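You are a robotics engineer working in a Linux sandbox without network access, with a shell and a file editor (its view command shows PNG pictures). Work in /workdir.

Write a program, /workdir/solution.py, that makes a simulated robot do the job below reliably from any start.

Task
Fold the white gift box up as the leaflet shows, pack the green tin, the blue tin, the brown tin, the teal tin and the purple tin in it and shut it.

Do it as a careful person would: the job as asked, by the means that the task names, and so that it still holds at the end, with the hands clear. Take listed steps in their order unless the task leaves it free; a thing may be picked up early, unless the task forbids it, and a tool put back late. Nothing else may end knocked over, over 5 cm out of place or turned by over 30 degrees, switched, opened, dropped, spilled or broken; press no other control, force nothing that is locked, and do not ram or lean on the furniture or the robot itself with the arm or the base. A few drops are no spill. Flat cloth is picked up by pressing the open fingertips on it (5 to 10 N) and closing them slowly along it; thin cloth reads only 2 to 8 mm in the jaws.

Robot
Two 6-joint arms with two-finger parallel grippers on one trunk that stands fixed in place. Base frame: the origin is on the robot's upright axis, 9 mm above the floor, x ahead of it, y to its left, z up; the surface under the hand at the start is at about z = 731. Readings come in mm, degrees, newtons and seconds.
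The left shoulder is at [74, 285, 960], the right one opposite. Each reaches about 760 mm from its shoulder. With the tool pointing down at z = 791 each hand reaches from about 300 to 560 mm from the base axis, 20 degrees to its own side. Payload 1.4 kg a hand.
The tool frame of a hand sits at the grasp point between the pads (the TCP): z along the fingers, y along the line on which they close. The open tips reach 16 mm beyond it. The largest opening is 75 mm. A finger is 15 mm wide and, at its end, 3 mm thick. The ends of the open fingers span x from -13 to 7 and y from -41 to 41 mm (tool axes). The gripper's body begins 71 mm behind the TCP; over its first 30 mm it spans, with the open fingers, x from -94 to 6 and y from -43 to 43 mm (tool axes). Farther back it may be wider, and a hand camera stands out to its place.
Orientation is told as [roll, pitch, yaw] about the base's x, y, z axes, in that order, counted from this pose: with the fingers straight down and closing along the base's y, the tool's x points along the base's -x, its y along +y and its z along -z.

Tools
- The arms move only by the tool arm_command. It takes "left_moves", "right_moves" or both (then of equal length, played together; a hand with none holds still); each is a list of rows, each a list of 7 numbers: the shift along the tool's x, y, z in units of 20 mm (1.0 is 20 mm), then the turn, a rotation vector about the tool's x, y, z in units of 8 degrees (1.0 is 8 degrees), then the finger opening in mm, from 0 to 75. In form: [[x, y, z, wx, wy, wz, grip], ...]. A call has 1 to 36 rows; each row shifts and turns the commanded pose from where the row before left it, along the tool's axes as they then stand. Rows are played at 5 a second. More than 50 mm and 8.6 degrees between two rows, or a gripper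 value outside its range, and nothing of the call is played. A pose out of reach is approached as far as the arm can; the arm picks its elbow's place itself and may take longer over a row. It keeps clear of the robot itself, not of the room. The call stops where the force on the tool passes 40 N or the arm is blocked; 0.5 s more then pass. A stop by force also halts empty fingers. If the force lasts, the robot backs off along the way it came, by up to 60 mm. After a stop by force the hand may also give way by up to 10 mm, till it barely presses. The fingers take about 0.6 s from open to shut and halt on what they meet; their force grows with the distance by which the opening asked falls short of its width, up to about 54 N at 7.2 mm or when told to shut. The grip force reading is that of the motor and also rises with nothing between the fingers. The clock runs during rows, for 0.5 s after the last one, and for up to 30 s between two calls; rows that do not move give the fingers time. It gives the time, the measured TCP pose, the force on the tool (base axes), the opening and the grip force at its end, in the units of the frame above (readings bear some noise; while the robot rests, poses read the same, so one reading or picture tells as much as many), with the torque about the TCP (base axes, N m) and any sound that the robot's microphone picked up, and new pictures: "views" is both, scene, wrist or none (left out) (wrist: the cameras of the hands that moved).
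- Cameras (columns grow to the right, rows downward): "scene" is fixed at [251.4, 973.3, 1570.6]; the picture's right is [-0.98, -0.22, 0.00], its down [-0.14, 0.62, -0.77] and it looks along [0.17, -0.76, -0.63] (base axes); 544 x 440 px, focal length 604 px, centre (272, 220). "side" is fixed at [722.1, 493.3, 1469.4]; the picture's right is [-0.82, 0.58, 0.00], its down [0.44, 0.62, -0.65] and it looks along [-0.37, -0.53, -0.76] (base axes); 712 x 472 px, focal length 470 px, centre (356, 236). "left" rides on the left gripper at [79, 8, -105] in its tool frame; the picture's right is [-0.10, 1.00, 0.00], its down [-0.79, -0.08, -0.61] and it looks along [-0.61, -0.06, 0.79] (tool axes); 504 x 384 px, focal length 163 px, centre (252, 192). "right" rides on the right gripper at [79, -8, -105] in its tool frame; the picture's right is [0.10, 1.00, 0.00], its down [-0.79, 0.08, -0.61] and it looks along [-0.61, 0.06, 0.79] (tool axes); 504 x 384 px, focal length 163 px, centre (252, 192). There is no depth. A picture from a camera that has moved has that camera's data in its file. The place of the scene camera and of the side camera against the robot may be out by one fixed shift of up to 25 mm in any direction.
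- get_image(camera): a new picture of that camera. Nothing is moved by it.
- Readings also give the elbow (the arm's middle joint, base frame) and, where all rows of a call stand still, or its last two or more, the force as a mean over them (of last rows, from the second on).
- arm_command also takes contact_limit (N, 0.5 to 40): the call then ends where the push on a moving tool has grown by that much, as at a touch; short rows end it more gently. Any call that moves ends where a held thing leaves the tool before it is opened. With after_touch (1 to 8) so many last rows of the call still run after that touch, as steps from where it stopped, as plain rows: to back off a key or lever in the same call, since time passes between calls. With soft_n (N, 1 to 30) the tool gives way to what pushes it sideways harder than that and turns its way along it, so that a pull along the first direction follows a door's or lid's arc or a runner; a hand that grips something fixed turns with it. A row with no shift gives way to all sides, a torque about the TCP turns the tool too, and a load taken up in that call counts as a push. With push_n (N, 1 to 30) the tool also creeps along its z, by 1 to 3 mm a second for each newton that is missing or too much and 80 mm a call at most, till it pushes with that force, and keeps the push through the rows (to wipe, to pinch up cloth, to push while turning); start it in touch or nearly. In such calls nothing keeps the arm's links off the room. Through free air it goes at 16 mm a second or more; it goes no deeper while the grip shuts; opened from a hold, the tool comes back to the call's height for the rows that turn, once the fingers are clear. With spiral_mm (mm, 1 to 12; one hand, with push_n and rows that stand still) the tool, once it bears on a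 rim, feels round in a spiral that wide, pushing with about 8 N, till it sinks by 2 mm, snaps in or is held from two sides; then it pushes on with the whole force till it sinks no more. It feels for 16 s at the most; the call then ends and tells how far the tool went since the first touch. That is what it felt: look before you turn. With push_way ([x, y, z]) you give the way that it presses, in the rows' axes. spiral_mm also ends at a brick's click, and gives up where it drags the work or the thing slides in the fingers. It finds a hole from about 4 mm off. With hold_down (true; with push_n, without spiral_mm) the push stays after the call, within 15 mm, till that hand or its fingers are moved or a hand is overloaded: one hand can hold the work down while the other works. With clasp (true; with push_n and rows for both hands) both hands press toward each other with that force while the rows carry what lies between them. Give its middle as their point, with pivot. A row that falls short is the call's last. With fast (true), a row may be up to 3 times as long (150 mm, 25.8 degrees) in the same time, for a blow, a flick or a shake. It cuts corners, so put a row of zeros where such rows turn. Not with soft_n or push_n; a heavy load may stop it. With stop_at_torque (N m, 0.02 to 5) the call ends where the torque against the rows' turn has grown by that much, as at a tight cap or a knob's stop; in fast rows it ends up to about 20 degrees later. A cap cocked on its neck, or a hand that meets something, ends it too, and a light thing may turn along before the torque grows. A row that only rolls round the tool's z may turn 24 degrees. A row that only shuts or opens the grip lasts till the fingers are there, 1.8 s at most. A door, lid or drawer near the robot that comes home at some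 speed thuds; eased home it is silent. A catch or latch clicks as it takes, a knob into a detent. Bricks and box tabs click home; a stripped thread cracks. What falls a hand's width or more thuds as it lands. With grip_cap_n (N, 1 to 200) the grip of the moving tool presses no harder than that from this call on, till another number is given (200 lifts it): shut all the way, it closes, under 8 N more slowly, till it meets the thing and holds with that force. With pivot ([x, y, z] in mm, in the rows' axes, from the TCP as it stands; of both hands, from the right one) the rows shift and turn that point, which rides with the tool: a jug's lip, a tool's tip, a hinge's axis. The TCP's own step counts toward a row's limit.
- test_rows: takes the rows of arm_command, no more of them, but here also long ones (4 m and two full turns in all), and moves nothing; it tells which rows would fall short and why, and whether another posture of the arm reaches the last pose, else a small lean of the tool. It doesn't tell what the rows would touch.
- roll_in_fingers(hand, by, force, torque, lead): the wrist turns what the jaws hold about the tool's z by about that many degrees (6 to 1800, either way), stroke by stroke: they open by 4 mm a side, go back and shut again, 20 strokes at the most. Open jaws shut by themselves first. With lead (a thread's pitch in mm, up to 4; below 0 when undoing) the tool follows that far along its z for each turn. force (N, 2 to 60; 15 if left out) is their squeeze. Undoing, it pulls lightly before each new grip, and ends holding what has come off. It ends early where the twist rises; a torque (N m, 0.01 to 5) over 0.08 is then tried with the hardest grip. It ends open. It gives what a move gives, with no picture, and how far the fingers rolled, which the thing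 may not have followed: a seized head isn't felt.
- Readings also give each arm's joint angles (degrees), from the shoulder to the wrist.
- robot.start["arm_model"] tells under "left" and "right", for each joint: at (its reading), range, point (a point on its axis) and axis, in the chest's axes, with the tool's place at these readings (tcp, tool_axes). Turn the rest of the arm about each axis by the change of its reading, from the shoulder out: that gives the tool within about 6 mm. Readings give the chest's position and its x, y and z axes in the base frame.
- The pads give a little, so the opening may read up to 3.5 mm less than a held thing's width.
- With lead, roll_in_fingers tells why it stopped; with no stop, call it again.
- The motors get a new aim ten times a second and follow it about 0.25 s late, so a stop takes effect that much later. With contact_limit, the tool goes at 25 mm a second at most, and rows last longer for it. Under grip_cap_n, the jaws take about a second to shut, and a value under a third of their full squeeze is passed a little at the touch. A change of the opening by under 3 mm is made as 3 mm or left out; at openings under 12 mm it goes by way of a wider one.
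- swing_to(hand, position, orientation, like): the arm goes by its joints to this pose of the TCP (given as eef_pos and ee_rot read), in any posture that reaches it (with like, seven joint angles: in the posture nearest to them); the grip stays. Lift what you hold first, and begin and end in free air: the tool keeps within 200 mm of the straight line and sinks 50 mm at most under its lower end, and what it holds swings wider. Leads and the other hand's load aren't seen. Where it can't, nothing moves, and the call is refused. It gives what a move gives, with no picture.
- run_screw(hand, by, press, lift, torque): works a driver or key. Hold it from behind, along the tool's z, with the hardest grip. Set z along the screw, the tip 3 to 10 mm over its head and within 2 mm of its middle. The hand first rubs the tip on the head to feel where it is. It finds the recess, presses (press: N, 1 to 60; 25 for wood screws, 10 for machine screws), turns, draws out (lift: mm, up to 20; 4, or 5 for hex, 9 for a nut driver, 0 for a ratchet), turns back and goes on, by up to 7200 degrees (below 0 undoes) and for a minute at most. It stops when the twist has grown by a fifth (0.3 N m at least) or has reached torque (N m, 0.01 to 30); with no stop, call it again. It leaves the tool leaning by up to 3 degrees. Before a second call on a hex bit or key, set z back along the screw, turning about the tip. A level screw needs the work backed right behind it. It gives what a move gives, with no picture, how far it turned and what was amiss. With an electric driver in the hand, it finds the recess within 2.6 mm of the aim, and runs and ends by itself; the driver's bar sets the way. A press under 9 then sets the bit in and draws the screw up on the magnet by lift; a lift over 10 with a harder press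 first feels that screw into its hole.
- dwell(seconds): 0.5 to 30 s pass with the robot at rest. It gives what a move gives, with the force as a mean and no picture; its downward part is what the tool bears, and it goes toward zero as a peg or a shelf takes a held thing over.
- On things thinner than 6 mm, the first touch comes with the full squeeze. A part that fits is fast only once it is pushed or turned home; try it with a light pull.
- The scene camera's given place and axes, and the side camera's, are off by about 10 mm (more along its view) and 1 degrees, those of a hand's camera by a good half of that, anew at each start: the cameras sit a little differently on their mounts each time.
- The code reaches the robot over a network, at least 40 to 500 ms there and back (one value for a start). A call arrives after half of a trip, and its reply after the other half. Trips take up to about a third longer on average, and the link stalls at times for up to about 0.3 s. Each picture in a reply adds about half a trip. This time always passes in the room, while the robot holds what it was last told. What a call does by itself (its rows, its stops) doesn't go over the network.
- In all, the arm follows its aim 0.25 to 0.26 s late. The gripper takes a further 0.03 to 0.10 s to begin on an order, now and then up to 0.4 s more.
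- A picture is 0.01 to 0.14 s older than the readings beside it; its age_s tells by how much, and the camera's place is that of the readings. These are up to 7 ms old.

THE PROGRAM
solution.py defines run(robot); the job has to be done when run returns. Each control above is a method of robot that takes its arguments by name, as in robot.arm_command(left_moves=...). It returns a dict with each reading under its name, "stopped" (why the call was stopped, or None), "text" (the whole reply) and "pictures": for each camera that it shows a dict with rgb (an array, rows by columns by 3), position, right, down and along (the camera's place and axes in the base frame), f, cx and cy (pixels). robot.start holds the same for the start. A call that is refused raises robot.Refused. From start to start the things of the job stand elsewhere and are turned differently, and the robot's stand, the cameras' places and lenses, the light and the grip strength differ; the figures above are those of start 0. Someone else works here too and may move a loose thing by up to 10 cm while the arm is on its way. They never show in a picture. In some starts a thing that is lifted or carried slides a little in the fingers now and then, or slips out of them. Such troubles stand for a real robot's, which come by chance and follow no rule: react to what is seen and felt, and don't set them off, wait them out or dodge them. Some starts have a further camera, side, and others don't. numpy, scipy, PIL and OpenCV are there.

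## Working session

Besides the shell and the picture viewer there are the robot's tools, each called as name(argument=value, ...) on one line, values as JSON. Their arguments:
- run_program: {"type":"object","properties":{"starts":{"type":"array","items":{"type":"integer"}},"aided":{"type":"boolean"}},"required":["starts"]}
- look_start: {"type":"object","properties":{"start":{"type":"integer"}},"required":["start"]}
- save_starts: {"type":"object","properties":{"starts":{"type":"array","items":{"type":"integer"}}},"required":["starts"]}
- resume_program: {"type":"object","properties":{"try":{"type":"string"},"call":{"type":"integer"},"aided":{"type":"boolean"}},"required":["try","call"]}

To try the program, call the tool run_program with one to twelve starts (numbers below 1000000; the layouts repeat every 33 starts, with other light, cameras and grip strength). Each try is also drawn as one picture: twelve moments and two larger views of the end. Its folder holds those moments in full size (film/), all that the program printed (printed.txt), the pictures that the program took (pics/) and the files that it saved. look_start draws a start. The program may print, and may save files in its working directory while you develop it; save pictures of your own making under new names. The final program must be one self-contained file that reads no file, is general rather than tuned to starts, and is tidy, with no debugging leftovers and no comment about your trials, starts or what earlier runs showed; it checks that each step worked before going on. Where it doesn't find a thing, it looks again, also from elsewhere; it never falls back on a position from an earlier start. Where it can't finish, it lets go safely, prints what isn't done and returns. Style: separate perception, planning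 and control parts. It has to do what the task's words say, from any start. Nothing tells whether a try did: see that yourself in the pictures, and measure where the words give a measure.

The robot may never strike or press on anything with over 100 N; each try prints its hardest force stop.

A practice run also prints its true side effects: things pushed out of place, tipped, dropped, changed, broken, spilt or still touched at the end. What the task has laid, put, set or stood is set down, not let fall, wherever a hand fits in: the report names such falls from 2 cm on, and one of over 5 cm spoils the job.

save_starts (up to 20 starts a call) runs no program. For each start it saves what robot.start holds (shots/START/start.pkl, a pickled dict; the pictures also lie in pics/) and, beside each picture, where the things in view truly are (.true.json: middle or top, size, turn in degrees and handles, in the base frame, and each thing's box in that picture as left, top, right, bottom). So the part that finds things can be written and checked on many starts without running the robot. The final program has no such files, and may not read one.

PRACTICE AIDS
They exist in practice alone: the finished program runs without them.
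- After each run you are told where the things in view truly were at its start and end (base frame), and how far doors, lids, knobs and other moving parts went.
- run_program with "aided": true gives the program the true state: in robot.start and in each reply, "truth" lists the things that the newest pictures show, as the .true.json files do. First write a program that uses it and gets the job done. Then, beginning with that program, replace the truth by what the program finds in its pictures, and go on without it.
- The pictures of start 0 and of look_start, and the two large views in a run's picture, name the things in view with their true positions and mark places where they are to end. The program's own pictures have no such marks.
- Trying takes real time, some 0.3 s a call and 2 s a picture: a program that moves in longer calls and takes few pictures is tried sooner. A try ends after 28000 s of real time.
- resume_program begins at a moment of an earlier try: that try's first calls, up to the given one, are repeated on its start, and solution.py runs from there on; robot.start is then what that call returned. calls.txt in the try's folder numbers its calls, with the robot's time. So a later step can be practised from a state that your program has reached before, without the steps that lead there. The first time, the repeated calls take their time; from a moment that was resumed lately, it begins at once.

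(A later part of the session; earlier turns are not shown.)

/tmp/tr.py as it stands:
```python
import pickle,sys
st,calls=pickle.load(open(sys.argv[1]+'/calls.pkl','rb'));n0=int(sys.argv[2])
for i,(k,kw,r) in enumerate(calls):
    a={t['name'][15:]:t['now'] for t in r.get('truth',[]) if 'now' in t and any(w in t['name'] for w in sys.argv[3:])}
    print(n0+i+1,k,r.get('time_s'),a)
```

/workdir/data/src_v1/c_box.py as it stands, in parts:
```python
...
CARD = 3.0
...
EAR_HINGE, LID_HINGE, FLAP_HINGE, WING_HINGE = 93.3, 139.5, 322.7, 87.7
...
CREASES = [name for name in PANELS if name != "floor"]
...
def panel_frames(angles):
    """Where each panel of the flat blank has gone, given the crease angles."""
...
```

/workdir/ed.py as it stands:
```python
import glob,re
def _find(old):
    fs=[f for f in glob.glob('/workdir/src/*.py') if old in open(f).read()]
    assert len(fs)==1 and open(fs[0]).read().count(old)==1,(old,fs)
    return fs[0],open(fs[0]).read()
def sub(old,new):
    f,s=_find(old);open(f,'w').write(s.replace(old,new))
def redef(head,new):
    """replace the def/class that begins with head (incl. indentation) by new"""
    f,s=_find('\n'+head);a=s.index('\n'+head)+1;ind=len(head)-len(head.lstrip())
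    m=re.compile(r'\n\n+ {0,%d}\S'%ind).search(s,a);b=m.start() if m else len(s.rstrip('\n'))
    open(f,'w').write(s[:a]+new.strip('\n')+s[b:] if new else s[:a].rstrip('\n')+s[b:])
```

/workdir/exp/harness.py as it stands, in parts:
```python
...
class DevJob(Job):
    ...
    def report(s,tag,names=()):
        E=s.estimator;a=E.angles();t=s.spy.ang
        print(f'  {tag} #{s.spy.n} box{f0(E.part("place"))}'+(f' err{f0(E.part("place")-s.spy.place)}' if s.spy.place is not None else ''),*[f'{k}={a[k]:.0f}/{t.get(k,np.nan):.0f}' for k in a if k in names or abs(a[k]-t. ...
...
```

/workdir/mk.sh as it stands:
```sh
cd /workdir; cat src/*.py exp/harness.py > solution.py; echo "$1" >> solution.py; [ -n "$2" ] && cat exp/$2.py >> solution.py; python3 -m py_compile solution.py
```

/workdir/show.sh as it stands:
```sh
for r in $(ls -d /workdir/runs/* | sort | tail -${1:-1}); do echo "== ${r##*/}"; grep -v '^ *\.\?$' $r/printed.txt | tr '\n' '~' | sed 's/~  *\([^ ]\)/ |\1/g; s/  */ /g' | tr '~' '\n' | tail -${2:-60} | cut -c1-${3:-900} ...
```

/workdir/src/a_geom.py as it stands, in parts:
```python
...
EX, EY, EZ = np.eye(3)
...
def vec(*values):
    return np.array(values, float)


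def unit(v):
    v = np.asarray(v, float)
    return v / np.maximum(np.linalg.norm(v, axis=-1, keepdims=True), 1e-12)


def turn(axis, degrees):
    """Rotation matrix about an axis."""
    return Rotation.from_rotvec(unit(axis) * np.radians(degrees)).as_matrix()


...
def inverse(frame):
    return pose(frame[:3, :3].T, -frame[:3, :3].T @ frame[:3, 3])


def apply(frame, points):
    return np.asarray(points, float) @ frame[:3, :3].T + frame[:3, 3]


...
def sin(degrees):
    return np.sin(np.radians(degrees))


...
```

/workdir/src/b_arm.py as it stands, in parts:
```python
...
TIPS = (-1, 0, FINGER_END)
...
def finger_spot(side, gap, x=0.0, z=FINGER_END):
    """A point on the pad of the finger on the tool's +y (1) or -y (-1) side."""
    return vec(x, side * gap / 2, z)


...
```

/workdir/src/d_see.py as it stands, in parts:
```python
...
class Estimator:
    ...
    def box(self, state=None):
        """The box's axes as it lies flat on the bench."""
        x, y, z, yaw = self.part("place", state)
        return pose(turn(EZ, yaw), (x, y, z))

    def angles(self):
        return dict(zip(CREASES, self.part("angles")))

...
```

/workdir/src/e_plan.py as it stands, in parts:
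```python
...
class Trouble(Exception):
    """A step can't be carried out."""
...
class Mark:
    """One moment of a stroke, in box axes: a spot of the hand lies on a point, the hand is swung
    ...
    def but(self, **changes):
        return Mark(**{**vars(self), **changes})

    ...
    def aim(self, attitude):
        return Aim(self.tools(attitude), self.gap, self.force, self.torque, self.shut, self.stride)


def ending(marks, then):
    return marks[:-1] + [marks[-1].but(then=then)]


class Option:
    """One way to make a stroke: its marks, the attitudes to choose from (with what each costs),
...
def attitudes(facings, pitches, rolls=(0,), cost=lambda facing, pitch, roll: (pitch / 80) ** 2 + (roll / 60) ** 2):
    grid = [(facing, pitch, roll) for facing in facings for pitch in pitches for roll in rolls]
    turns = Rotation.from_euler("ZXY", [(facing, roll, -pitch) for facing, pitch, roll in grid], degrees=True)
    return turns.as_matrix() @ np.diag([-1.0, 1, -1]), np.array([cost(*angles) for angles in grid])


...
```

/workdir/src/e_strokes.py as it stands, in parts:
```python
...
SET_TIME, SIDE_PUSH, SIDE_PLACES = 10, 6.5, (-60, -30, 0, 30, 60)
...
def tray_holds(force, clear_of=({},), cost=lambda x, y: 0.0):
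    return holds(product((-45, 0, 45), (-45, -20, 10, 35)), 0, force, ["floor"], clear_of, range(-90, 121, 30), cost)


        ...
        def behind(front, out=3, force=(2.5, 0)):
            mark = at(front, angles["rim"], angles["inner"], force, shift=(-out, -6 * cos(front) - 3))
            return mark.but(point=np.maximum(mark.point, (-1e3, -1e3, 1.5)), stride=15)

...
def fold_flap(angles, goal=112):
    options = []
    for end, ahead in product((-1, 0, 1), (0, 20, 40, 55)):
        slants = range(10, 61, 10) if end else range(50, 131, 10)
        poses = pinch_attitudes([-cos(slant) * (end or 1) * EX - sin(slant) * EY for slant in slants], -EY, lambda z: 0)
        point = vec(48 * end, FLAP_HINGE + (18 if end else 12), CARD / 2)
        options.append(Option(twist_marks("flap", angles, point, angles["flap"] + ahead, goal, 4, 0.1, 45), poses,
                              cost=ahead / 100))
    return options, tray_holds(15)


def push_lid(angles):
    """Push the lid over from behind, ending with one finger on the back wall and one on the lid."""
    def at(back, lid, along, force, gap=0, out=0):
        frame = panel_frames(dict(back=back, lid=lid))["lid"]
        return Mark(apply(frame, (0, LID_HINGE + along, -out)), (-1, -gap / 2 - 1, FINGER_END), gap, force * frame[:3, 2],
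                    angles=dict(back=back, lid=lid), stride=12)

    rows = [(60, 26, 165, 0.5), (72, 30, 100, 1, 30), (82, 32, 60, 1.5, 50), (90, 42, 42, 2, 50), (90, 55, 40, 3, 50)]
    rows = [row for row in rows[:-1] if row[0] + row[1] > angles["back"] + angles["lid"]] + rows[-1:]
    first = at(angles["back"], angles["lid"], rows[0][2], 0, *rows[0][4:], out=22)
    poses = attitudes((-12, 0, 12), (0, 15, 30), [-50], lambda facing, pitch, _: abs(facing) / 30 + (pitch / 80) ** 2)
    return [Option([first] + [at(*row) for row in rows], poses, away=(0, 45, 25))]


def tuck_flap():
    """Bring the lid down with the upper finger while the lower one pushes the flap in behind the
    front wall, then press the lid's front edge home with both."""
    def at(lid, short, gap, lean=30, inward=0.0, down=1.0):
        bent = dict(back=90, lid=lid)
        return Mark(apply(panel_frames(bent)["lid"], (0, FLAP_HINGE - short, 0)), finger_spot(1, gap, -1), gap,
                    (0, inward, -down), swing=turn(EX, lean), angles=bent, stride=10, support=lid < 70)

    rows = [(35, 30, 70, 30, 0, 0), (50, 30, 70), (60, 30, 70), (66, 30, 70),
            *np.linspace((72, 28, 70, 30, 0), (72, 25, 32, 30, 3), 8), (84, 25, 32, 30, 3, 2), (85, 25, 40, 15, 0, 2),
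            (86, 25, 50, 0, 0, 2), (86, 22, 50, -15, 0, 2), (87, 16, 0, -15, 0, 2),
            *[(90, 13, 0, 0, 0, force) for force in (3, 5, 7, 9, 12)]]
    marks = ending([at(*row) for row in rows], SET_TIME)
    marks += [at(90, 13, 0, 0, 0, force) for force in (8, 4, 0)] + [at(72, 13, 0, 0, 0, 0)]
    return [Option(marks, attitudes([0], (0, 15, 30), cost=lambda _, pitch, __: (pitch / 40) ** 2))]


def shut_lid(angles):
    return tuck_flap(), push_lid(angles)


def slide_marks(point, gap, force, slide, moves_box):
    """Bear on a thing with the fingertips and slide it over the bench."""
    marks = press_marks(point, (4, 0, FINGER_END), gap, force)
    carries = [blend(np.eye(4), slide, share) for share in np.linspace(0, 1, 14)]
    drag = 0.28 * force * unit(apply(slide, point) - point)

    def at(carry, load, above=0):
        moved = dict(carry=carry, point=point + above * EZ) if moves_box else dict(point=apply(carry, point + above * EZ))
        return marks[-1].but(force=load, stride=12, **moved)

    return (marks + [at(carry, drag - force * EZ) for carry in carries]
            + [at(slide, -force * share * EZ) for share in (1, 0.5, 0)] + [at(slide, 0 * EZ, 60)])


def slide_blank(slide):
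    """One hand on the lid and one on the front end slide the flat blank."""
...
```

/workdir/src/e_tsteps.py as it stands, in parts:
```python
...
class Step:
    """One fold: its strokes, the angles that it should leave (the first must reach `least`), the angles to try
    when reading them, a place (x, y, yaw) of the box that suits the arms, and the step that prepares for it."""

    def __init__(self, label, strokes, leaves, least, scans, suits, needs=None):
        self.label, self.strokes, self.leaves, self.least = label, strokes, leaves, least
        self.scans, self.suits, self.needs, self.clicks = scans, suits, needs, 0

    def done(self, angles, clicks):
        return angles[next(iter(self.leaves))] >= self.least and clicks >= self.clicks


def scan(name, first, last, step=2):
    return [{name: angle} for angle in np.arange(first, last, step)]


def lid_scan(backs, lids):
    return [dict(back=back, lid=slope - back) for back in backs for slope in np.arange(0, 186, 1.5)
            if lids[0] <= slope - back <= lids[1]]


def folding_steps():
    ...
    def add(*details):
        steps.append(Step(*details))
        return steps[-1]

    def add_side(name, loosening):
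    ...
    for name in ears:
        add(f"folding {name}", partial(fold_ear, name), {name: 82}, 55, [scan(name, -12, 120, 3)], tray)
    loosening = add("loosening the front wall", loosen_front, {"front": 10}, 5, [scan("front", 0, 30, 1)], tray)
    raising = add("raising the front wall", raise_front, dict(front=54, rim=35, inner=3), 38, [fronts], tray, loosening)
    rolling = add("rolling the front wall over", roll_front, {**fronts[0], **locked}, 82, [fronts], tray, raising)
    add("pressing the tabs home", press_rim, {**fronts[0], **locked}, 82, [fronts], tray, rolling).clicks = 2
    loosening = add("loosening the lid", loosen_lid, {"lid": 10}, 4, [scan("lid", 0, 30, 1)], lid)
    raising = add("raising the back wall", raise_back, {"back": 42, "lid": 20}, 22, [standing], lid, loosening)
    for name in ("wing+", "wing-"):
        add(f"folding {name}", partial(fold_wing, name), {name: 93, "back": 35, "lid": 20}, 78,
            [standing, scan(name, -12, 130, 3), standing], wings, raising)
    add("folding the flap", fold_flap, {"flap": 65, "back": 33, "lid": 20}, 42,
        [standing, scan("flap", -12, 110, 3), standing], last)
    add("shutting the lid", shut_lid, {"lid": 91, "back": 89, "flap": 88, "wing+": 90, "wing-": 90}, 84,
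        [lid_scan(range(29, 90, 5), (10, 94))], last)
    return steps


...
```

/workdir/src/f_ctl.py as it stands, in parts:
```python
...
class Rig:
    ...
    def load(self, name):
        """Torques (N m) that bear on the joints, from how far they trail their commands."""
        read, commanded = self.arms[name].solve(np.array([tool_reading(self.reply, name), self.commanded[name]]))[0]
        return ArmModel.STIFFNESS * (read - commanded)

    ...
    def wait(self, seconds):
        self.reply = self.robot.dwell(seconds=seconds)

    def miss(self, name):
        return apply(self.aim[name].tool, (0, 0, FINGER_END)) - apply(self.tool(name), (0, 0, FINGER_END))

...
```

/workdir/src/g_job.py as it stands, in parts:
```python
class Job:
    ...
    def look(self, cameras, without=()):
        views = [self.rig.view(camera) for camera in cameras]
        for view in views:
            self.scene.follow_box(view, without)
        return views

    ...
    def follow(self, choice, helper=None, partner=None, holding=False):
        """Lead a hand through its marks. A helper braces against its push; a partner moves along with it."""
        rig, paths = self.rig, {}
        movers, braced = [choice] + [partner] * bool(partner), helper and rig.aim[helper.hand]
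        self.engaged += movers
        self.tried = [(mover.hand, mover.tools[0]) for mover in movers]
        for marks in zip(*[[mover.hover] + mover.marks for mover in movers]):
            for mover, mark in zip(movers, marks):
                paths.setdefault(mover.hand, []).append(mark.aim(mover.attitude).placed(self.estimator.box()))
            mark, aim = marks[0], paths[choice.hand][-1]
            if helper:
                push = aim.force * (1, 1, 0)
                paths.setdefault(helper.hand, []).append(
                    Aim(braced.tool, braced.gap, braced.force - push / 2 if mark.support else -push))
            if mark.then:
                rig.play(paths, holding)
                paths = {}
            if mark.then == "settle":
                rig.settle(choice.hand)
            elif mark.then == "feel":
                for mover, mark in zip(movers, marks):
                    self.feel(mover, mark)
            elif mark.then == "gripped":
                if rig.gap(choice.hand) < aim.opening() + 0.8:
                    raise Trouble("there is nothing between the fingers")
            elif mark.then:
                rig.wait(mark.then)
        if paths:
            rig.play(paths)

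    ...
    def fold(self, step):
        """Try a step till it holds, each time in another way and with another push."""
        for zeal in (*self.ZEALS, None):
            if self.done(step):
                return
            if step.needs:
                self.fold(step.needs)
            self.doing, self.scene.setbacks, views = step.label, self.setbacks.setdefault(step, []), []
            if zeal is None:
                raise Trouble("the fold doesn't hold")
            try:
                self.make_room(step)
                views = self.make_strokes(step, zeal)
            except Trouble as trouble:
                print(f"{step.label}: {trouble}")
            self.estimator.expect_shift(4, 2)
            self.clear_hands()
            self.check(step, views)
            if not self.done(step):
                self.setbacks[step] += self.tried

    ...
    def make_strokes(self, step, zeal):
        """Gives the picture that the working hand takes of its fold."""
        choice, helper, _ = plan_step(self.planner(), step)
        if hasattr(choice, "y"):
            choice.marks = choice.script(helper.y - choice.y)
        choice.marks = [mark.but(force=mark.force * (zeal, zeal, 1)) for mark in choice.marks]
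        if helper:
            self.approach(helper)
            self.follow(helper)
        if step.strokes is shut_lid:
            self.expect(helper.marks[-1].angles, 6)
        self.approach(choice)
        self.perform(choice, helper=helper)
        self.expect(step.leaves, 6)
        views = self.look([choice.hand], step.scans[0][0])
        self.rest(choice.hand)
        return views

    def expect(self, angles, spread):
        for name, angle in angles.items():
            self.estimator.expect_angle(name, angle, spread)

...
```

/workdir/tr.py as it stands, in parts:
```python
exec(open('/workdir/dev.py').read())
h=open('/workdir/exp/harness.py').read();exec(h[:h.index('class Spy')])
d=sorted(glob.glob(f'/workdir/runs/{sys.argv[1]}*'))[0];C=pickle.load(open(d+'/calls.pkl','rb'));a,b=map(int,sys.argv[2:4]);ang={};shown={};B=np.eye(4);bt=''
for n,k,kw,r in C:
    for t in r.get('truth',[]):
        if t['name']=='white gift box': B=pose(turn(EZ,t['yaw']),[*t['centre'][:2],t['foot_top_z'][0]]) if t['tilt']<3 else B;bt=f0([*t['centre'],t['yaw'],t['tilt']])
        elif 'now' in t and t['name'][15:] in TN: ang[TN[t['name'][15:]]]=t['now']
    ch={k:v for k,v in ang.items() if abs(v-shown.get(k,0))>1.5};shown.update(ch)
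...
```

```bash
cd /workdir && sed -n 256,261p exp/lib3.py; for r in 061 062; do echo == $r; grep -v '^ *\.\?$' runs/${r}_start5/printed.txt | grep -v quality | tail -28 | cut -c1-200; done
```

```text
def push_mark(b,l,r,F,gap=0,out=0,H=0,x=0):
    a=dict(back=b,lid=l);fr=panel_frames(a)['lid']
    return Mark(apply(fr,(x,LID_HINGE+r,-out)),(-1,-gap/2-1,FINGER_END),gap,F*fr[:3,2]-H*EY,angles=a)
def guide_mark(l,dd,gap,lean=30,H=0,V=1,x=0):
    a=dict(back=90,lid=l);fr=panel_frames(a)['lid']
    return Mark(apply(fr,(x,FLAP_HINGE-dd,0)),finger_spot(1,gap,-1),gap,(0,H,-V),turn(EX,lean),a)
== 061
   plan left fpr [-0 30 -50] at [0 65 69] cost 0.01 box=24
   plan right fpr [-0 -0 0] at [0 -62 46] cost 0.03 box=21 things=22
388 (60, 26, 165, 0.5) | l aim[-1 131 202] at[-1 127 198] F[2 -1 -2] g0.0/44 [410 0 739 -22 0] back ear-=87 back=61 lid=26 back ear+=87
389 (72, 30, 100, 1, 30) | l aim[-1 91 139] at[0 87 135] F[2 -1 -2] g30.0/0 [410 0 739 -22 0] back=74 lid=31
390 (82, 32, 60, 1.5, 50) | l aim[-1 80 98] at[1 76 95] F[1 0 -1] g50.2/0 [410 0 739 -22 0] back ear-=89 back=84 lid=37 back ear+=89
391 (90, 42, 42, 2, 50) | l aim[-1 70 76] at[1 67 76] F[0 1 1] g50.2/1 [410 0 739 -22 0] back=91 lid=46
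392 (90, 55, 40, 3, 50) | l aim[-1 65 68] at[2 66 69] F[-1 3 3] g50.2/2 [410 0 739 -22 0] lid=55
CKPT held 395
398 down | l aim[-1 65 68] at[0 65 61] F[1 -1 -2] g49.8/0 | r aim[-1 -51 94] at[-3 -47 93] F[-0 2 -0] g70.0/1 [410 -1 739 -22 0] lid=71
   !! 399 ['stopped in row 8 (right hand): the held thing left the tool; the commanded pose is now the']
401 flap | l aim[-1 65 68] at[-1 54 72] F[1 3 -0] g50.2/1 | r aim[-1 -54 94] at[4 -21 122] F[-0 -0 3] g30.4/4 [407 -15 739 -19 0] back=89 lid=55 flap=141
403 in | l aim[-1 65 68] at[-2 53 72] F[2 3 -0] g50.2/1 | r aim[-1 -61 63] at[5 -32 88] F[-0 -1 4] g32.3/4 [407 -15 739 -19 0] lid=71 flap=152
405 roll | l aim[-1 65 68] at[-2 61 68] F[-0 -0 1] g49.8/0 | r aim[-1 -62 46] at[2 -56 48] F[0 1 3] g60.1/1 [403 -20 739 -19 0] back=91 lid=89 flap=92
407 press | l aim[-1 65 68] at[-2 61 68] F[-0 -0 1] g49.8/0 | r aim[-1 -62 46] at[1 -56 48] F[0 0 6] g60.1/0 [403 -20 739 -19 0] 
409 press | l aim[-1 65 68] at[-2 61 68] F[-0 -0 1] g49.8/0 | r aim[-1 -62 46] at[2 -56 48] F[0 0 11] g60.1/0 [403 -20 739 -19 0] 
411 press | l aim[-1 65 68] at[-2 61 68] F[-0 -0 1] g49.8/0 | r aim[-1 -62 46] at[2 -56 48] F[0 0 16] g60.1/0 [403 -20 739 -19 0] 
CKPT pressed 412
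414 off | l aim[-1 65 68] at[-2 61 68] F[-0 -0 1] g49.8/0 | r aim[-1 -52 100] at[-2 -50 99] F[-0 0 -2] g60.1/0 [403 -20 739 -19 0] back=84 lid=74 flap=84
420 end | l aim[-205 289 228] at[-205 291 227] F[-0 -0 -1] g74.9/0 [403 -20 739 -19 0] 
== 062
414 up | r aim[-1 -60 54] at[-1 -59 52] F[-0 0 -1] g60.1/1 [403 -20 739 -19 0] back=89
     88.5 89.0 90.8
416 shut | r aim[-1 -85 54] at[-1 -90 53] F[0 -1 -1] g0.0/42 [408 -9 739 -20 0] back=87 lid=91 flap=88
     91.0 86.9 87.9
418 press | r aim[-1 -85 46] at[-1 -90 45] F[0 -1 2] g0.0/42 [408 -9 739 -20 0] lid=93 flap=86
     93.3 87.3 86.3
420 press | r aim[-1 -85 46] at[-2 -91 40] F[0 -0 2] g0.0/42 [408 -9 739 -20 0] 
     94.1 87.9 85.7
422 press | r aim[-1 -85 46] at[-1 -91 40] F[0 -1 5] g0.0/42 [408 -9 739 -20 0] 
     94.2 87.9 85.6
424 press | r aim[-1 -85 46] at[-1 -91 41] F[0 -0 11] g0.0/42 [408 -9 739 -20 0] 
     94.2 87.9 85.6
427 off | r aim[-1 -85 60] at[-1 -87 59] F[0 -0 -3] g0.0/42 [408 -9 739 -20 0] 
     92.7 87.0 86.8
```

```bash
cd /workdir && ls runs | grep '^06[0-4]'; grep -v '^ *\.\?$' runs/062_start5/printed.txt | tail -32 | cut -c1-200; sed -n '/^def exp/,$p' runs/062_start5/solution.py | head -20
```

```text
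060_start5
061_start5
062_start5
063_start5
064_start0
064_start2
064_start5
414 up | r aim[-1 -60 54] at[-1 -59 52] F[-0 0 -1] g60.1/1 [403 -20 739 -19 0] back=89
     88.5 89.0 90.8
416 shut | r aim[-1 -85 54] at[-1 -90 53] F[0 -1 -1] g0.0/42 [408 -9 739 -20 0] back=87 lid=91 flap=88
     91.0 86.9 87.9
418 press | r aim[-1 -85 46] at[-1 -90 45] F[0 -1 2] g0.0/42 [408 -9 739 -20 0] lid=93 flap=86
     93.3 87.3 86.3
420 press | r aim[-1 -85 46] at[-2 -91 40] F[0 -0 2] g0.0/42 [408 -9 739 -20 0] 
     94.1 87.9 85.7
422 press | r aim[-1 -85 46] at[-1 -91 40] F[0 -1 5] g0.0/42 [408 -9 739 -20 0] 
     94.2 87.9 85.6
424 press | r aim[-1 -85 46] at[-1 -91 41] F[0 -0 11] g0.0/42 [408 -9 739 -20 0] 
     94.2 87.9 85.6
427 off | r aim[-1 -85 60] at[-1 -87 59] F[0 -0 -3] g0.0/42 [408 -9 739 -20 0] 
     92.7 87.0 86.8
def exp(d):
    d.cams=('right',);R=attitude(0)
    def go(tag,*rs): d.side['right']=1;d.go('',stride=8,right=[A((0,y,z),R,g,1,(0,0,-F),-1,FINGER_END) for y,z,g,F in rs]);d.see(tag,'right');print('    ',d.spy.ang['lid'],d.spy.ang['back'],d.spy.ang['flap'])
    go('up',(-60,46,60,0),(-60,54,60,0))
    go('shut',(-85,54,0,0))
    for F in (1,3,6,12): go('press',(-85,46,0,F))
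    d.wait(10)
    go('off',(-85,46,0,0),(-85,60,0,0))
```

```bash
cd /workdir && grep -v '^ *\.\?$' runs/063_start5/printed.txt | tail -22 | cut -c1-200; cat exp/x2.py; python3 - <<'EOF'
import json,glob
d=json.load(open(sorted(glob.glob('/workdir/shots/5/pics/*scene.true.json'))[0]))
for t in (d if isinstance(d,list) else d.get('things',d))[:16]: print(str(t)[:260])
EOF
```

```text
420 press | r aim[-1 -85 46] at[-2 -91 40] F[0 -1 2] g0.0/39 [408 -9 739 -20 0] 
     94.0 88.0 85.9
422 press | r aim[-1 -85 46] at[-2 -91 40] F[0 -1 5] g0.0/39 [408 -9 739 -20 0] 
     94.1 88.0 85.7
424 press | r aim[-1 -85 46] at[-2 -91 40] F[0 -0 11] g0.0/39 [408 -9 739 -20 0] 
     94.1 87.9 85.7
427 off | r aim[-1 -85 60] at[-1 -86 57] F[-0 -0 -2] g0.0/39 [408 -9 739 -20 0] 
     92.7 87.1 86.7
429 off | r aim[-1 -85 100] at[0 -86 97] F[0 -0 -2] g0.0/39 [408 -9 739 -20 0] 
     92.7 87.0 86.7
432 B | r aim[-1 -85 100] at[1 -86 97] F[0 -0 -2] g0.0/39 [408 -9 739 -20 0] 
     92.7 87.0 86.7
435 B | r aim[-1 -85 100] at[1 -86 97] F[0 -0 -2] g0.0/39 [408 -9 739 -20 0] 
     92.7 87.0 86.7
438 B | r aim[-1 -85 100] at[1 -86 97] F[0 -0 -2] g0.0/39 [408 -9 739 -20 0] 
     92.7 87.0 86.7
441 wait | r aim[-1 -85 100] at[1 -86 97] F[0 -0 -2] g0.0/39 [408 -9 739 -20 0] 
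     92.7 87.0 86.7
444 wait | r aim[-1 -85 100] at[1 -86 97] F[0 -0 -2] g0.0/39 [408 -9 739 -20 0] 
     92.7 87.0 86.7
447 wait | r aim[-1 -85 100] at[1 -86 97] F[0 -0 -2] g0.0/39 [408 -9 739 -20 0] 
     92.7 87.0 86.7
def _x(s):
    s.survey();rig,E=s.rig,s.estimator
    for h,y0,sg,N,hy in (('right',-187,1,6,60),('left',358,-1,5,-20)):
        helper=s.planner().best(holds([(0,hy)],40,25,PANELS,facings=[40*sg]),[other_hand(h)],s.others())
        s.approach(helper);s.follow(helper);br=rig.aim[helper.hand]
        def tip(m): return apply(inverse(E.box())@rig.tool(h),m.spot)
        first=1
        for p,r in product((0,15,35),(2,6,12,20)):
          o=[]
          for slow in (0,1,2):
            A=attitude(0,p,sg*r);side=-sg
            M=lambda d,z,n=0,dn=0:Mark((0,y0-sg*d,z),finger_spot(side,40,4),70 if r>3 else 75,(0,sg*n,-dn),stride=12).but(spot=finger_spot(side,70 if r>3 else 75,4))
            if first: s.approach(s.planner().best([Option([M(8,30)],(A[None],np.zeros(1)))],[h],s.others()));first=0
            def go(*ms):
                aims=[m.aim(A).placed(E.box()) for m in ms]
                rig.play({h:aims,helper.hand:[Aim(br.tool,br.gap,br.force-a.force*(1,1,0)/2) for a in aims]});t=tip(ms[-1]);return sg*(t[1]-y0),t[2]
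            try:
                a=go(*[M(8,z) for z in (30,18,9,4,0)],M(8,0,0,3),M(8,0,0,6));go(M(8,0,0,3),M(3,0,1,3),M(0,0,N/2,3));b=go(M(0,0,N,3))
                if slow==0: go(M(0,0,N,0));c=go(M(0,4,N,0),M(0,12,N,-.3),M(0,20,N,-.5))
                if slow==1: go(M(0,0,N,0));go(M(0,4,N,0));c=go(M(0,10,N,-.3),M(0,20,N,-.5))
                if slow==2: c=go(*[M(0,0,N,d) for d in np.linspace(3,0,12)],*[M(0,z,N,0) for z in range(1,8)],M(0,10,N,-.3),M(0,20,N,-.5))
                o.append(f"[{a[1]:.1f}|{b[0]:.0f} {b[1]:.1f}|{c[0]:.0f} {c[1]:.0f} {'ok' if c[0]-b[0]<10 else 'XX'}]")
                go(M(0,12,N*.7),M(0,5,N*.5),M(14,5),M(14,30))
            except Exception as e: o.append(str(e)[:40]);s.let_go(SimpleNamespace(hand=h,away=(0,0,40)))
          print(h[0],p,r,*o)
        s.clear_hands(h)
DevJob.run=_x
{'name': 'white gift box', 'centre': [378.0, 47.0, 739.0], 'size': [183.0, 193.0, 3.0], 'yaw': -2.0, 'tilt': 0, 'foot_top_z': [737.0, 740.0], 'box': [243, 224, 366, 305]}
{'name': 'tin', 'centre': [264.0, -175.0, 750.0], 'size': [50.0, 50.0, 26.0], 'yaw': 125.0, 'tilt': 0, 'foot_top_z': [737.0, 763.0], 'box': [384, 207, 408, 229]}
{'name': 'white gift box inside', 'top': [378.0, 49.0, 740.0], 'size': [156.0, 156.0], 'yaw': -2.0}
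{'name': 'tin', 'centre': [385.0, -234.0, 750.0], 'size': [50.0, 50.0, 26.0], 'yaw': 14.0, 'tilt': 0, 'foot_top_z': [737.0, 763.0], 'box': [345, 181, 367, 201]}
{'name': 'tin', 'centre': [685.0, -129.0, 750.0], 'size': [50.0, 50.0, 26.0], 'yaw': 140.0, 'tilt': 0, 'foot_top_z': [737.0, 763.0], 'box': [217, 170, 236, 189]}
{'name': 'tin', 'centre': [490.0, -208.0, 750.0], 'size': [50.0, 50.0, 26.0], 'yaw': -169.0, 'tilt': 0, 'foot_top_z': [737.0, 763.0], 'box': [301, 175, 322, 194]}
{'name': 'tin', 'centre': [610.0, -216.0, 750.0], 'size': [50.0, 50.0, 26.0], 'yaw': -102.0, 'tilt': 0, 'foot_top_z': [737.0, 763.0], 'box': [259, 162, 279, 180]}
{'name': 'white gift box left side', 'centre': [265.0, 51.0, 739.0], 'moves': 'turns', 'axis': [0.03, 1.0, 0.0], 'pivot': [287.0, 50.0, 739.0], 'now': 0.0, 'shut_open': [90.0, 0.0], 'box': [325, 251, 384, 314]}
{'name': 'white gift box left front ear', 'centre': [262.0, -69.0, 739.0], 'handles': [[270.0, -90.0, 739.0]], 'moves': 'turns', 'axis': [-1.0, 0.03, 0.0], 'pivot': [262.0, -42.0, 739.0], 'now': 0.0, 'shut_open': [90.0, 0.0], 'box': [367, 238, 390, 258]}
{'name': 'white gift box left back ear', 'centre': [269.0, 169.0, 739.0], 'handles': [[279.0, 186.0, 739.0]], 'moves': 'turns', 'axis': [1.0, -0.03, 0.0], 'pivot': [268.0, 144.0, 739.0], 'now': 0.0, 'shut_open': [90.0, 0.0], 'box': [315, 305, 345, 328]}
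{'name': 'white gift box front wall', 'centre': [375.0, -71.0, 739.0], 'moves': 'turns', 'axis': [-1.0, 0.03, 0.0], 'pivot': [375.0, -49.0, 739.0], 'now': -0.0, 'shut_open': [90.0, 0.0], 'box': [290, 215, 374, 251]}
{'name': 'white gift box inner wall', 'centre': [373.0, -120.0, 739.0], 'handles': [[373.0, -133.0, 739.0]], 'moves': 'turns', 'axis': [-1.0, 0.03, 0.0], 'pivot': [374.0, -99.0, 739.0], 'now': 0.0, 'shut_open': [90.0, 0.0], 'box': [302, 205, 380, 238]}
{'name': 'white gift box wall top', 'centre': [374.0, -96.0, 739.0], 'moves': 'turns', 'axis': [-1.0, 0.03, 0.0], 'pivot': [374.0, -92.0, 739.0], 'now': 0.0, 'shut_open': [90.0, 0.0], 'box': [301, 214, 374, 239]}
{'name': 'white gift box back wall', 'centre': [382.0, 166.0, 739.0], 'moves': 'turns', 'axis': [1.0, -0.03, 0.0], 'pivot': [381.0, 144.0, 739.0], 'now': -0.0, 'shut_open': [90.0, 0.0], 'box': [231, 273, 325, 320]}
{'name': 'white gift box right side', 'centre': [491.0, 44.0, 739.0], 'moves': 'turns', 'axis': [-0.03, -1.0, 0.0], 'pivot': [470.0, 44.0, 739.0], 'now': 0.0, 'shut_open': [90.0, 0.0], 'box': [226, 219, 289, 272]}
{'name': 'driftwood stick', 'centre': [289.0, -392.0, 746.0], 'size': [185.0, 26.0, 17.0], 'yaw': -97.0, 'tilt': 0, 'foot_top_z': [737.0, 754.0], 'box': [395, 173, 409, 190]}
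```

```bash
cd /workdir && python3 tr.py 075 580 596; echo; python3 tr.py 075 614 630; echo; python3 tr.py 075 663 680; grep -A3 "folding wing-" runs/071_start5/printed.txt | cut -c1-150
```

```text
582 arm 9 l[116 204 158]F[1 -0 1]g60 r[-43 7 1]F[-1 1 14]g0 [400 42 739 42 0]
584 arm 1 l[113 202 158]F[0 0 1]g60 [400 42 739 42 0]
586 arm 8 l[112 201 157]F[1 -1 -1]g2 r[-43 7 1]F[2 0 15]g0 [400 42 739 42 0]
588 arm 36 l[65 152 176]F[2 -4 2]g2 r[-44 7 1]F[1 -0 16]g0 [400 43 739 42 0] back=53 lid=19 wing+=145
590 arm 3 l[62 154 175]F[2 -4 0]g2 r[-43 7 1]F[-0 -1 17]g0 [400 43 739 42 0] flap=-16 wing+=155
591 dwe 0 [400 42 739 42 0]
593 arm 24 l[83 201 245]F[-1 0 -2]g24 r[-43 7 1]F[2 -1 18]g0 [400 43 739 42 0] back=43 flap=-5 wing+=93
596 arm 9 l[236 282 237]F[-2 0 -2]g75 [400 43 739 42 0] lid=15

616 arm 9 l[-109 210 154]F[-2 -3 1]g60 r[-45 6 -0]F[-0 -0 18]g0 [400 43 739 42 0]
618 arm 8 l[-109 195 162]F[-3 2 0]g8 r[-45 5 -0]F[1 1 18]g0 [400 43 739 42 0] wing-=19
620 arm 20 l[-66 160 181]F[0 2 -1]g7 r[-45 5 -0]F[0 1 18]g0 [400 43 739 42 0] back=49 lid=20 wing-=132
621 dwe 0 [400 43 739 42 0]
623 arm 24 l[-77 200 246]F[-0 0 -2]g24 r[-45 6 -0]F[1 -1 17]g0 [399 43 739 43 0] back=42
626 arm 17 l[241 276 238]F[-2 -0 -1]g75 [399 43 739 43 0] wing-=79
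628 arm 9 r[-36 5 76]F[-1 1 -1]g0 [399 43 739 43 0]
630 arm 25 r[-325 -255 239]F[1 -1 1]g75 [399 43 739 43 0] lid=15

665 arm 6 l[2 240 191]F[-1 1 1]g60 r[4 -45 1]F[-1 1 15]g0 [400 43 739 3 0]
667 arm 1 l[1 238 188]F[0 1 0]g60 [400 43 739 3 0]
669 arm 1 l[1 237 187]F[2 0 0]g60 [400 43 739 3 0]
671 arm 1 l[2 237 189]F[-2 -0 -1]g60 [400 43 739 3 0]
673 arm 8 l[3 237 189]F[-1 -1 -0]g2 r[5 -45 1]F[0 0 17]g0 [399 43 739 3 0] flap=-0
675 arm 20 l[3 211 190]F[1 3 -1]g2 r[5 -44 0]F[1 2 17]g0 [399 43 739 3 0] lid=18 flap=111
676 dwe 0 [399 43 739 3 0]
678 arm 15 l[-31 209 220]F[1 -0 -0]g24 r[5 -44 0]F[1 1 17]g0 [399 43 739 3 0] lid=16 flap=66
14 folding wing- #842
    r[-45 10](-90,-0,12) #845  0.4
    l[-113 211](-86,13,-3) #852 
  check #880 box[415 47 737 42] err[4 -4 0 -0] side-=79/88 back=35/35 lid=15/14 wing-=93/93
```

```bash
cd /workdir && cat > /tmp/e.py <<'EOF'
exec(open('/workdir/ed.py').read())
redef('def push_lid(','''
def crease_flap(angles, goal=165):
    """Push the flap on round with one fingertip and squeeze it against the lid with the other one behind."""
    lid = panel_frames(angles)["lid"]

    def script(x):
        def at(flap, push=0.0, out=0.0):
            bent = {**angles, "flap": flap}
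            point = apply(panel_frames(bent)["flap"], (x, FLAP_HINGE + 27, 0)) + (out - 0.6 * push) * lid[:3, 1]
            gap = apply(inverse(lid), point)[2] + np.interp(flap, (100, 125), (20, 0))
            return Mark(point, finger_spot(-1, gap + CARD * sin(flap), 2), gap, -push * lid[:3, 1], angles=bent,
                        swing=lid[:3, :3] @ turn(EX, -90), stride=12)

        first = angles["flap"]
        pushes = [at(flap, min(7, 1 + (flap - first) / 5) * sin(flap)) for flap in np.linspace(first, goal - 20, 12)]
        return ([at(first, out=14).but(then="settle")] + ending(pushes + [at(goal, 1)], SET_TIME)
                + [at(flap) for flap in np.linspace(goal, 90, 6)] + [at(90, out=45)])

    return [Option(script(x), attitudes([0], (0, 15, 30)), cost=abs(x) / 100) for x in (-35, 0, 35)],
''')
redef('def tuck_flap(','')
redef('def shut_lid(','''
def shut_lid(angles):
    """Lead the lid over with the shut fingertips, drawing the back wall up against the ears, and press it home."""
    first = angles["back"] + angles["lid"]

    def at(slope, push=0.0, pull=0.0, out=0.0):
        back = np.interp(slope, (first, max(130, first + 10)), (angles["back"], 90))
        bent = dict(back=back, lid=slope - back)
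        frame = panel_frames(bent)["lid"]
        return Mark(apply(frame, (0, FLAP_HINGE - 20, -out)), TIPS, 0, frame[:3, :3] @ (0, pull, push), angles=bent,
                    against=frame[:3, 2], swing=turn(EX, np.interp(slope, (100, 180), (-52, 0))), stride=15,
                    then="arrived" if slope in (150, 165, 178) else None)

    marks = [at(first, out=20).but(then="settle"), at(first)]
    marks += [at(slope, *np.interp(slope, (first, 150), (0.2, 1)) * vec(2, 1)) for slope in (*range(50, 176, 5), 178) if slope > first]
    marks += ending([at(180, push, 1) for push in (3, 5, 7, 9, 12)], SET_TIME)
    marks += [at(180, push) for push in (8, 4, 0)] + [at(180, out=70)]
    return [Option(marks, attitudes((-15, 0, 15), (0, 15, 30), cost=lambda facing, pitch, _: abs(facing) / 40 + (pitch / 50) ** 2))],
''')
sub('''            elif mark.then == "gripped":''','''            elif mark.then == "arrived":
                print("     miss", rig.miss(choice.hand) @ self.estimator.box()[:3, :3])  # DEV
                if rig.miss(choice.hand) @ unit(aim.force) > 12:
                    raise Trouble("something is in the way")
            elif mark.then == "gripped":''')
sub('''        if step.strokes is shut_lid:
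            self.expect(helper.marks[-1].angles, 6)
''','')
sub('''            if step.needs:
                self.fold(step.needs)
''','''            for earlier in step.needs:
                self.fold(earlier)
''')
sub('scans, suits, needs=None):','scans, suits, *needs):')
sub('and the step that prepares for it','and the steps that prepare for it')
s=open('/workdir/src/e_tsteps.py').read()
a=s.index('    for name in ("wing+", "wing-"):');b=s.index('    return steps\n')
s=s[:a]+'''    for name in ("wing+", "wing-"):
        add(f"folding {name}", partial(fold_wing, name), {name: 93, "back": 40, "lid": 16}, 87,
            [standing, scan(name, -12, 130, 3), standing], wings, raising)
    flaps = [standing, scan("flap", -12, 125, 3), standing]
    folding = add("folding the flap", fold_flap, {"flap": 65, "back": 40, "lid": 16}, 52, flaps, last)
    creasing = add("creasing the flap", crease_flap, {"flap": 97, "back": 35, "lid": 20}, 89, flaps, last, folding)
    add("shutting the lid", shut_lid, {"back": 88, "lid": 92}, 82,
        [lid_scan(range(28, 90, 5), (10, 94))], last, *steps[-4:-2], creasing)
'''+s[b:]
open('/workdir/src/e_tsteps.py','w').write(s)
EOF
python3 /tmp/e.py && cat > exp/x3.py <<'EOF'
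def _x(s):
    s.at=0
    for k in (16,18,19): s.fold(s.steps[k])
    s.rig.wait(30);s.look(['scene']);s.report('end',CREASES)
DevJob.run=_x;DevJob.ZEALS=(1,1)
EOF
./mk.sh "RESUME=('076_start5',19)" x3
```

```text
(no output)
```

resume_program(try="076_start5", call=844, aided=true)

```text
start 5: the program ran to its end; ended at 1710 s after 125 calls; force stops 0; side effects: none; picture: runs/077_start5/film.png
truly, at the start (base frame, mm): white gift box middle [378.0, 47.0, 739.0], turned -2.0 degrees; tin middle [264.0, -175.0, 750.0], turned 125.0 degrees; white gift box inside top [378.0, 49.0, 740.0], turned -2.0 degrees; tin middle [385.0, -234.0, 750.0], turned 14.0 degrees; tin middle [685.0, -129.0, 750.0], turned 140.0 degrees; tin middle [490.0, -208.0, 750.0], turned -169.0 degrees; tin middle [610.0, -216.0, 750.0], turned -102.0 degrees; white gift box left side middle [265.0, 51.0, 739.0], turned to 0.0 degrees (shut 90.0, open 0.0); white gift box left front ear middle [262.0, -69.0, 739.0], turned to 0.0 degrees (shut 90.0, open 0.0); white gift box left back ear middle [269.0, 169.0, 739.0], turned to 0.0 degrees (shut 90.0, open 0.0); white gift box front wall middle [375.0, -71.0, 739.0], turned to -0.0 degrees (shut 90.0, open 0.0); white gift box inner wall middle [373.0, -120.0, 739.0], turned to 0.0 degrees (shut 90.0, open 0.0); white gift box wall top middle [374.0, -96.0, 739.0], turned to 0.0 degrees (shut 90.0, open 0.0); white gift box back wall middle [382.0, 166.0, 739.0], turned to -0.0 degrees (shut 90.0, open 0.0); white gift box right side middle [491.0, 44.0, 739.0], turned to 0.0 degrees (shut 90.0, open 0.0); driftwood stick middle [289.0, -392.0, 746.0], turned -97.0 degrees
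truly, at the end (base frame, mm): white gift box middle [414.0, 3.0, 739.0], turned -5.0 degrees; tin middle [362.0, -39.0, 753.0], turned 116.0 degrees; white gift box inside top [414.0, 5.0, 740.0], turned -5.0 degrees; tin middle [369.0, 56.0, 753.0], turned 5.0 degrees; tin middle [461.0, 50.0, 753.0], turned 131.0 degrees; tin middle [411.0, 0.0, 753.0], turned -177.0 degrees; tin middle [453.0, -38.0, 753.0], turned -111.0 degrees; white gift box lid flap middle [436.0, 240.0, 922.0], turned to 51.9 degrees (shut 90.0, open 0.0); white gift box left lid wing middle [345.0, 188.0, 844.0], turned to 92.9 degrees (shut 90.0, open 0.0); white gift box lid middle [432.0, 191.0, 832.0], turned to 28.1 degrees (shut 90.0, open 0.0); driftwood stick middle [289.0, -392.0, 746.0], turned -97.0 degrees; driftwood stick middle [347.0, -411.0, 746.0], turned -96.0 degrees; white gift box right lid wing middle [516.0, 172.0, 844.0], turned to 92.8 degrees (shut 90.0, open 0.0); driftwood stick middle [409.0, -390.0, 746.0], turned -92.0 degrees; driftwood stick middle [467.0, -428.0, 746.0], turned -100.0 degrees; driftwood stick middle [528.0, -412.0, 746.0], turned -93.0 degrees
truly, parts that move: white gift box left side turns from 90 (shut) to 0 (open) degrees: 0 at the start, 0 to 89.3 on the way, 88.8 at the end; white gift box left front ear turns from 90 (shut) to 0 (open) degrees: 0 at the start, 0 to 0 on the way, 0 at the end; white gift box left back ear turns from 90 (shut) to 0 (open) degrees: 0 at the start, 0 to 85 on the way, 81.2 at the end; white gift box front wall turns from 90 (shut) to 0 (open) degrees: -0 at the start, -0 to 89.7 on the way, 89.3 at the end; white gift box inner wall turns from 90 (shut) to 0 (open) degrees: 0 at the start, 0 to 92.4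 on the way, 92.4 at the end; white gift box wall top turns from 90 (shut) to 0 (open) degrees: 0 at the start, 0 to 88.8 on the way, 86.7 at the end; white gift box back wall turns from 90 (shut) to 0 (open) degrees: -0 at the start, -0 to 40.7 on the way, 25.9 at the end; white gift box right side turns from 90 (shut) to 0 (open) degrees: 0 at the start, 0 to 89 on the way, 88.9 at the end
                                                                                                                                                                                                                                                                                                                                                                                                                                                                                                                                                                                                                                                                                                                                                                                                                                                                                                                                                                                                                                                                                                                                                                                                                                                                                                                                                                                                                                                                                                                                                                                                                                                                                                                                                                                                                                                                                                                                                                                                                                                                                     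                                                                                                                                                                                                                                                                                                                                                                                                                                                                                                             .
```

```bash
cd /workdir && ./show.sh 1 80 1500
```

```text
== 077_start5
16 folding wing- #844 |r[0 -45](90,20,0) #847 -0.4 |l[-92 191](-86,18,-3) #854 |check #880 box[400 40 736 4] err[3 -4 -1 0] front ear+=97/90 rim=77/89 back=36/40 lid=21/16 wing-=94/93 flap=60/3
18 creasing the flap #880 |goal [420 -10 -4] [] |r[0 -93](-0,-0,0) #883 |moved #903 box[416 -7 736 -3] err[-0 -3 -1 0] front ear+=97/90 |r[0 -45](90,20,0) #906 -0.1 |l[-48 239](-0,60,34) #913 |check #935 box[414 -1 736 -4] err[1 -2 -1 -0] front ear+=97/90 back=31/32 lid=27/25 flap=48/52 |r[0 -45](90,20,0) #938 -0.9 |l[-48 227](-0,60,35) #945 |check #969 box[416 1 736 -5] err[2 -2 -1 -0] front ear+=97/90 back=25/26 lid=30/28 flap=48/52
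Not done from folding the flap on: the fold doesn't hold
END 266s cpu 29s calls 969 views 26 every row is in reach
```

```bash
cd /workdir && python3 tr.py 077 913 960 | cut -c1-150
```

```text
915 arm 6 l[-42 237 190]F[-3 0 0]g60 r[0 -39 2]F[-1 0 16]g0 [416 -4 739 -3 0]
917 arm 1 l[-39 239 194]F[-2 -1 -1]g60 [416 -4 739 -3 0]
919 arm 8 l[-37 242 194]F[-0 -0 -1]g2 r[0 -39 2]F[-1 0 16]g0 [416 -4 739 -3 0]
921 arm 20 l[-37 182 191]F[2 -9 3]g2 r[0 -40 5]F[-1 0 19]g0 [417 -3 742 -6 2] flap=97 lid=50
922 dwe 0 [417 -2 742 -6 2]
924 arm 15 l[-83 205 212]F[1 1 -1]g24 r[1 -40 2]F[1 1 15]g0 [413 1 739 -4 0] flap=52 back ear-=83
927 arm 19 l[-51 327 237]F[3 1 2]g75 [413 1 739 -4 0] back=32
929 arm 9 r[6 -37 76]F[-1 -1 -1]g0 [413 1 739 -4 0]
931 arm 23 r[-52 -370 237]F[1 1 1]g75 [413 1 739 -4 0] lid=25
937 arm 23 r[4 -40 77]F[-1 -1 -1]g0 [413 1 739 -4 0]
940 arm 11 r[2 -41 3]F[-1 -1 8]g0 [413 1 739 -4 0]
942 arm 4 r[1 -41 2]F[-0 -0 17]g0 [413 1 739 -4 0]
944 arm 18 l[-83 224 213]F[1 1 1]g60 [413 1 739 -4 0]
947 arm 6 l[-46 230 187]F[-3 2 -0]g60 r[1 -41 2]F[-1 -0 16]g0 [413 1 739 -4 0]
949 arm 1 l[-42 228 189]F[-0 -1 0]g60 [413 1 739 -4 0]
951 arm 1 l[-43 229 192]F[-1 0 -2]g60 [413 1 739 -4 0]
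953 arm 8 l[-43 229 194]F[-1 1 0]g2 r[1 -41 2]F[0 0 16]g0 [413 1 739 -4 0] flap=49
955 arm 20 l[-43 182 186]F[0 -9 5]g3 r[-0 -42 3]F[-1 -1 19]g0 [416 1 740 -7 1] flap=97 lid=56
956 dwe 0 [416 2 740 -7 1]
958 arm 15 l[-90 205 208]F[1 1 -1]g24 r[-0 -42 2]F[-0 0 17]g0 [414 3 739 -5 0] flap=52
```

```bash
cd /workdir && cat > /tmp/e.py <<'EOF'
exec(open('/workdir/ed.py').read())
sub('''                              cost=ahead / 100))
    return options, tray_holds(15)''','''                              cost=ahead / 100 + 0.6 * abs(end)))
    return options, tray_holds(15)''')
EOF
python3 /tmp/e.py && cat > exp/x3.py <<'EOF'
def _x(s):
    s.at=0;s.steps[17].strokes=lambda a:fold_flap(a)[:1];s.steps[17].least=45
    for k in (17,18,19):
        if k>17 or not s.done(s.steps[k]): s.fold(s.steps[k])
    s.rig.wait(30);s.look(['scene']);s.report('end',CREASES)
DevJob.run=_x;DevJob.ZEALS=(1,1)
EOF
./mk.sh "RESUME=('077_start5',18)" x3
```

```text
(no output)
```

resume_program(try="077_start5", call=880, aided=true)

```text
start 5: the program ran to its end; ended at 1790 s after 132 calls; force stops 0; side effects: none; picture: runs/078_start5/film.png
truly, at the start (base frame, mm): white gift box middle [378.0, 47.0, 739.0], turned -2.0 degrees; tin middle [264.0, -175.0, 750.0], turned 125.0 degrees; white gift box inside top [378.0, 49.0, 740.0], turned -2.0 degrees; tin middle [385.0, -234.0, 750.0], turned 14.0 degrees; tin middle [685.0, -129.0, 750.0], turned 140.0 degrees; tin middle [490.0, -208.0, 750.0], turned -169.0 degrees; tin middle [610.0, -216.0, 750.0], turned -102.0 degrees; white gift box left side middle [265.0, 51.0, 739.0], turned to 0.0 degrees (shut 90.0, open 0.0); white gift box left front ear middle [262.0, -69.0, 739.0], turned to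 0.0 degrees (shut 90.0, open 0.0); white gift box left back ear middle [269.0, 169.0, 739.0], turned to 0.0 degrees (shut 90.0, open 0.0); white gift box front wall middle [375.0, -71.0, 739.0], turned to -0.0 degrees (shut 90.0, open 0.0); white gift box inner wall middle [373.0, -120.0, 739.0], turned to 0.0 degrees (shut 90.0, open 0.0); white gift box wall top middle [374.0, -96.0, 739.0], turned to 0.0 degrees (shut 90.0, open 0.0); white gift box back wall middle [382.0, 166.0, 739.0], turned to -0.0 degrees (shut 90.0, open 0.0); white gift box right side middle [491.0, 44.0, 739.0], turned to 0.0 degrees (shut 90.0, open 0.0); driftwood stick middle [289.0, -392.0, 746.0], turned -97.0 degrees
truly, at the end (base frame, mm): white gift box middle [469.0, -92.0, 739.0], turned 5.0 degrees; tin middle [425.0, -139.0, 753.0], turned 126.0 degrees; white gift box inside top [469.0, -90.0, 740.0], turned 5.0 degrees; tin middle [416.0, -52.0, 753.0], turned 15.0 degrees; tin middle [508.0, -44.0, 753.0], turned 139.0 degrees; tin middle [466.0, -93.0, 753.0], turned -168.0 degrees; tin middle [514.0, -123.0, 753.0], turned -101.0 degrees; white gift box lid flap middle [451.0, 126.0, 912.0], turned to 93.9 degrees (shut 90.0, open 0.0); driftwood stick middle [289.0, -392.0, 746.0], turned -97.0 degrees; driftwood stick middle [347.0, -411.0, 746.0], turned -96.0 degrees; driftwood stick middle [409.0, -390.0, 746.0], turned -92.0 degrees; driftwood stick middle [467.0, -428.0, 746.0], turned -100.0 degrees; white gift box lid middle [454.0, 94.0, 826.0], turned to 46.4 degrees (shut 90.0, open 0.0); white gift box left lid wing middle [369.0, 74.0, 837.0], turned to 93.3 degrees (shut 90.0, open 0.0); white gift box wall top middle [477.0, -185.0, 782.0], turned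 to 88.6 degrees (shut 90.0, open 0.0); driftwood stick middle [528.0, -412.0, 746.0], turned -93.0 degrees
truly, parts that move: white gift box left side turns from 90 (shut) to 0 (open) degrees: 0 at the start, 0 to 89.3 on the way, 88.9 at the end; white gift box left front ear turns from 90 (shut) to 0 (open) degrees: 0 at the start, 0 to 89.5 on the way, 89.5 at the end; white gift box left back ear turns from 90 (shut) to 0 (open) degrees: 0 at the start, 0 to 112.7 on the way, 81.3 at the end; white gift box front wall turns from 90 (shut) to 0 (open) degrees: -0 at the start, -0 to 89.3 on the way, 89.3 at the end; white gift box inner wall turns from 90 (shut) to 0 (open) degrees: 0 at the start, 0 to 90.4 on the way, 90.4 at the end; white gift box wall top turns from 90 (shut) to 0 (open) degrees: 0 at the start, 0 to 88.8 on the way, 88.6 at the end; white gift box back wall turns from 90 (shut) to 0 (open) degrees: -0 at the start, -0 to 47.4 on the way, 47.4 at the end; white gift box right side turns from 90 (shut) to 0 (open) degrees: 0 at the start, 0 to 89.3 on the way, 89.3 at the end
                                                                                                                                                                                                                                                                                                                                                                                                                                                                                                                                                                                                                                                                                                                                                                                                                                                                                                                                                                                                                                                                                                                                                                                                                                                                                                                             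                                                                                                                                                                                                                                                                                                                                                                                                                                                                                                                                                                                                                                                                                                                                                                                                                                                                                                                                                                                                                                                                                                                                                                                                                                                                     .
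```

```bash
cd /workdir && ./show.sh 1 80 1500
```

```text
== 078_start5
17 folding the flap #880
folding the flap: the right hand has no room |check #884 box[399 44 736 4] err[2 0 -1 0] front ear+=97/90 back=42/40 lid=14/16 flap=5/3 |l[0 236](0,40,33) #887 |check #905 box[400 48 736 5] err[2 0 -1 -0] front ear+=97/90 back=42/41 lid=15/16 flap=66/66
18 creasing the flap #905 |l[0 222](-0,15,-33) #908 |check #928 box[399 51 736 5] err[1 3 -1 0] front ear+=97/90 back=42/38 lid=12/16 flap=99/94
20 shutting the lid #928 |miss [ 1.9 6.3 -0.7] |miss [2.8 7.9 2.9] |miss [3.1 6.8 5. ] |l[0 241](-0,15,0) #931 |check #957 box[399 47 736 5] err[1 -1 -1 -0] front ear+=97/90 back=90/38 lid=88/39 flap=98/83 |l[0 147](0,15,-12) #960 |check #978 box[400 48 736 5] err[1 -0 -1 -0] front ear+=97/90 back=16/16 lid=49/49 flap=78/80 |l[0 200](0,30,-25) #981 |check #995 box[403 45 736 5] err[0 -0 -1 -1] front ear+=97/90 back=15/14 lid=46/46 flap=96/94 |miss [-31.3 32.7 -65.1] |miss [ -49.6 55.2 -102.4] |l[0 236](-0,30,0) #998 
shutting the lid: something is in the way |check #1012 box[404 44 736 5] err[-65 136 -1 0] front ear+=97/90 back ear+=84/112 back=88/47 lid=29/46
Not done from shutting the lid on: the fold doesn't hold
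END 277s cpu 40s calls 1012 views 39 every row is in reach
```

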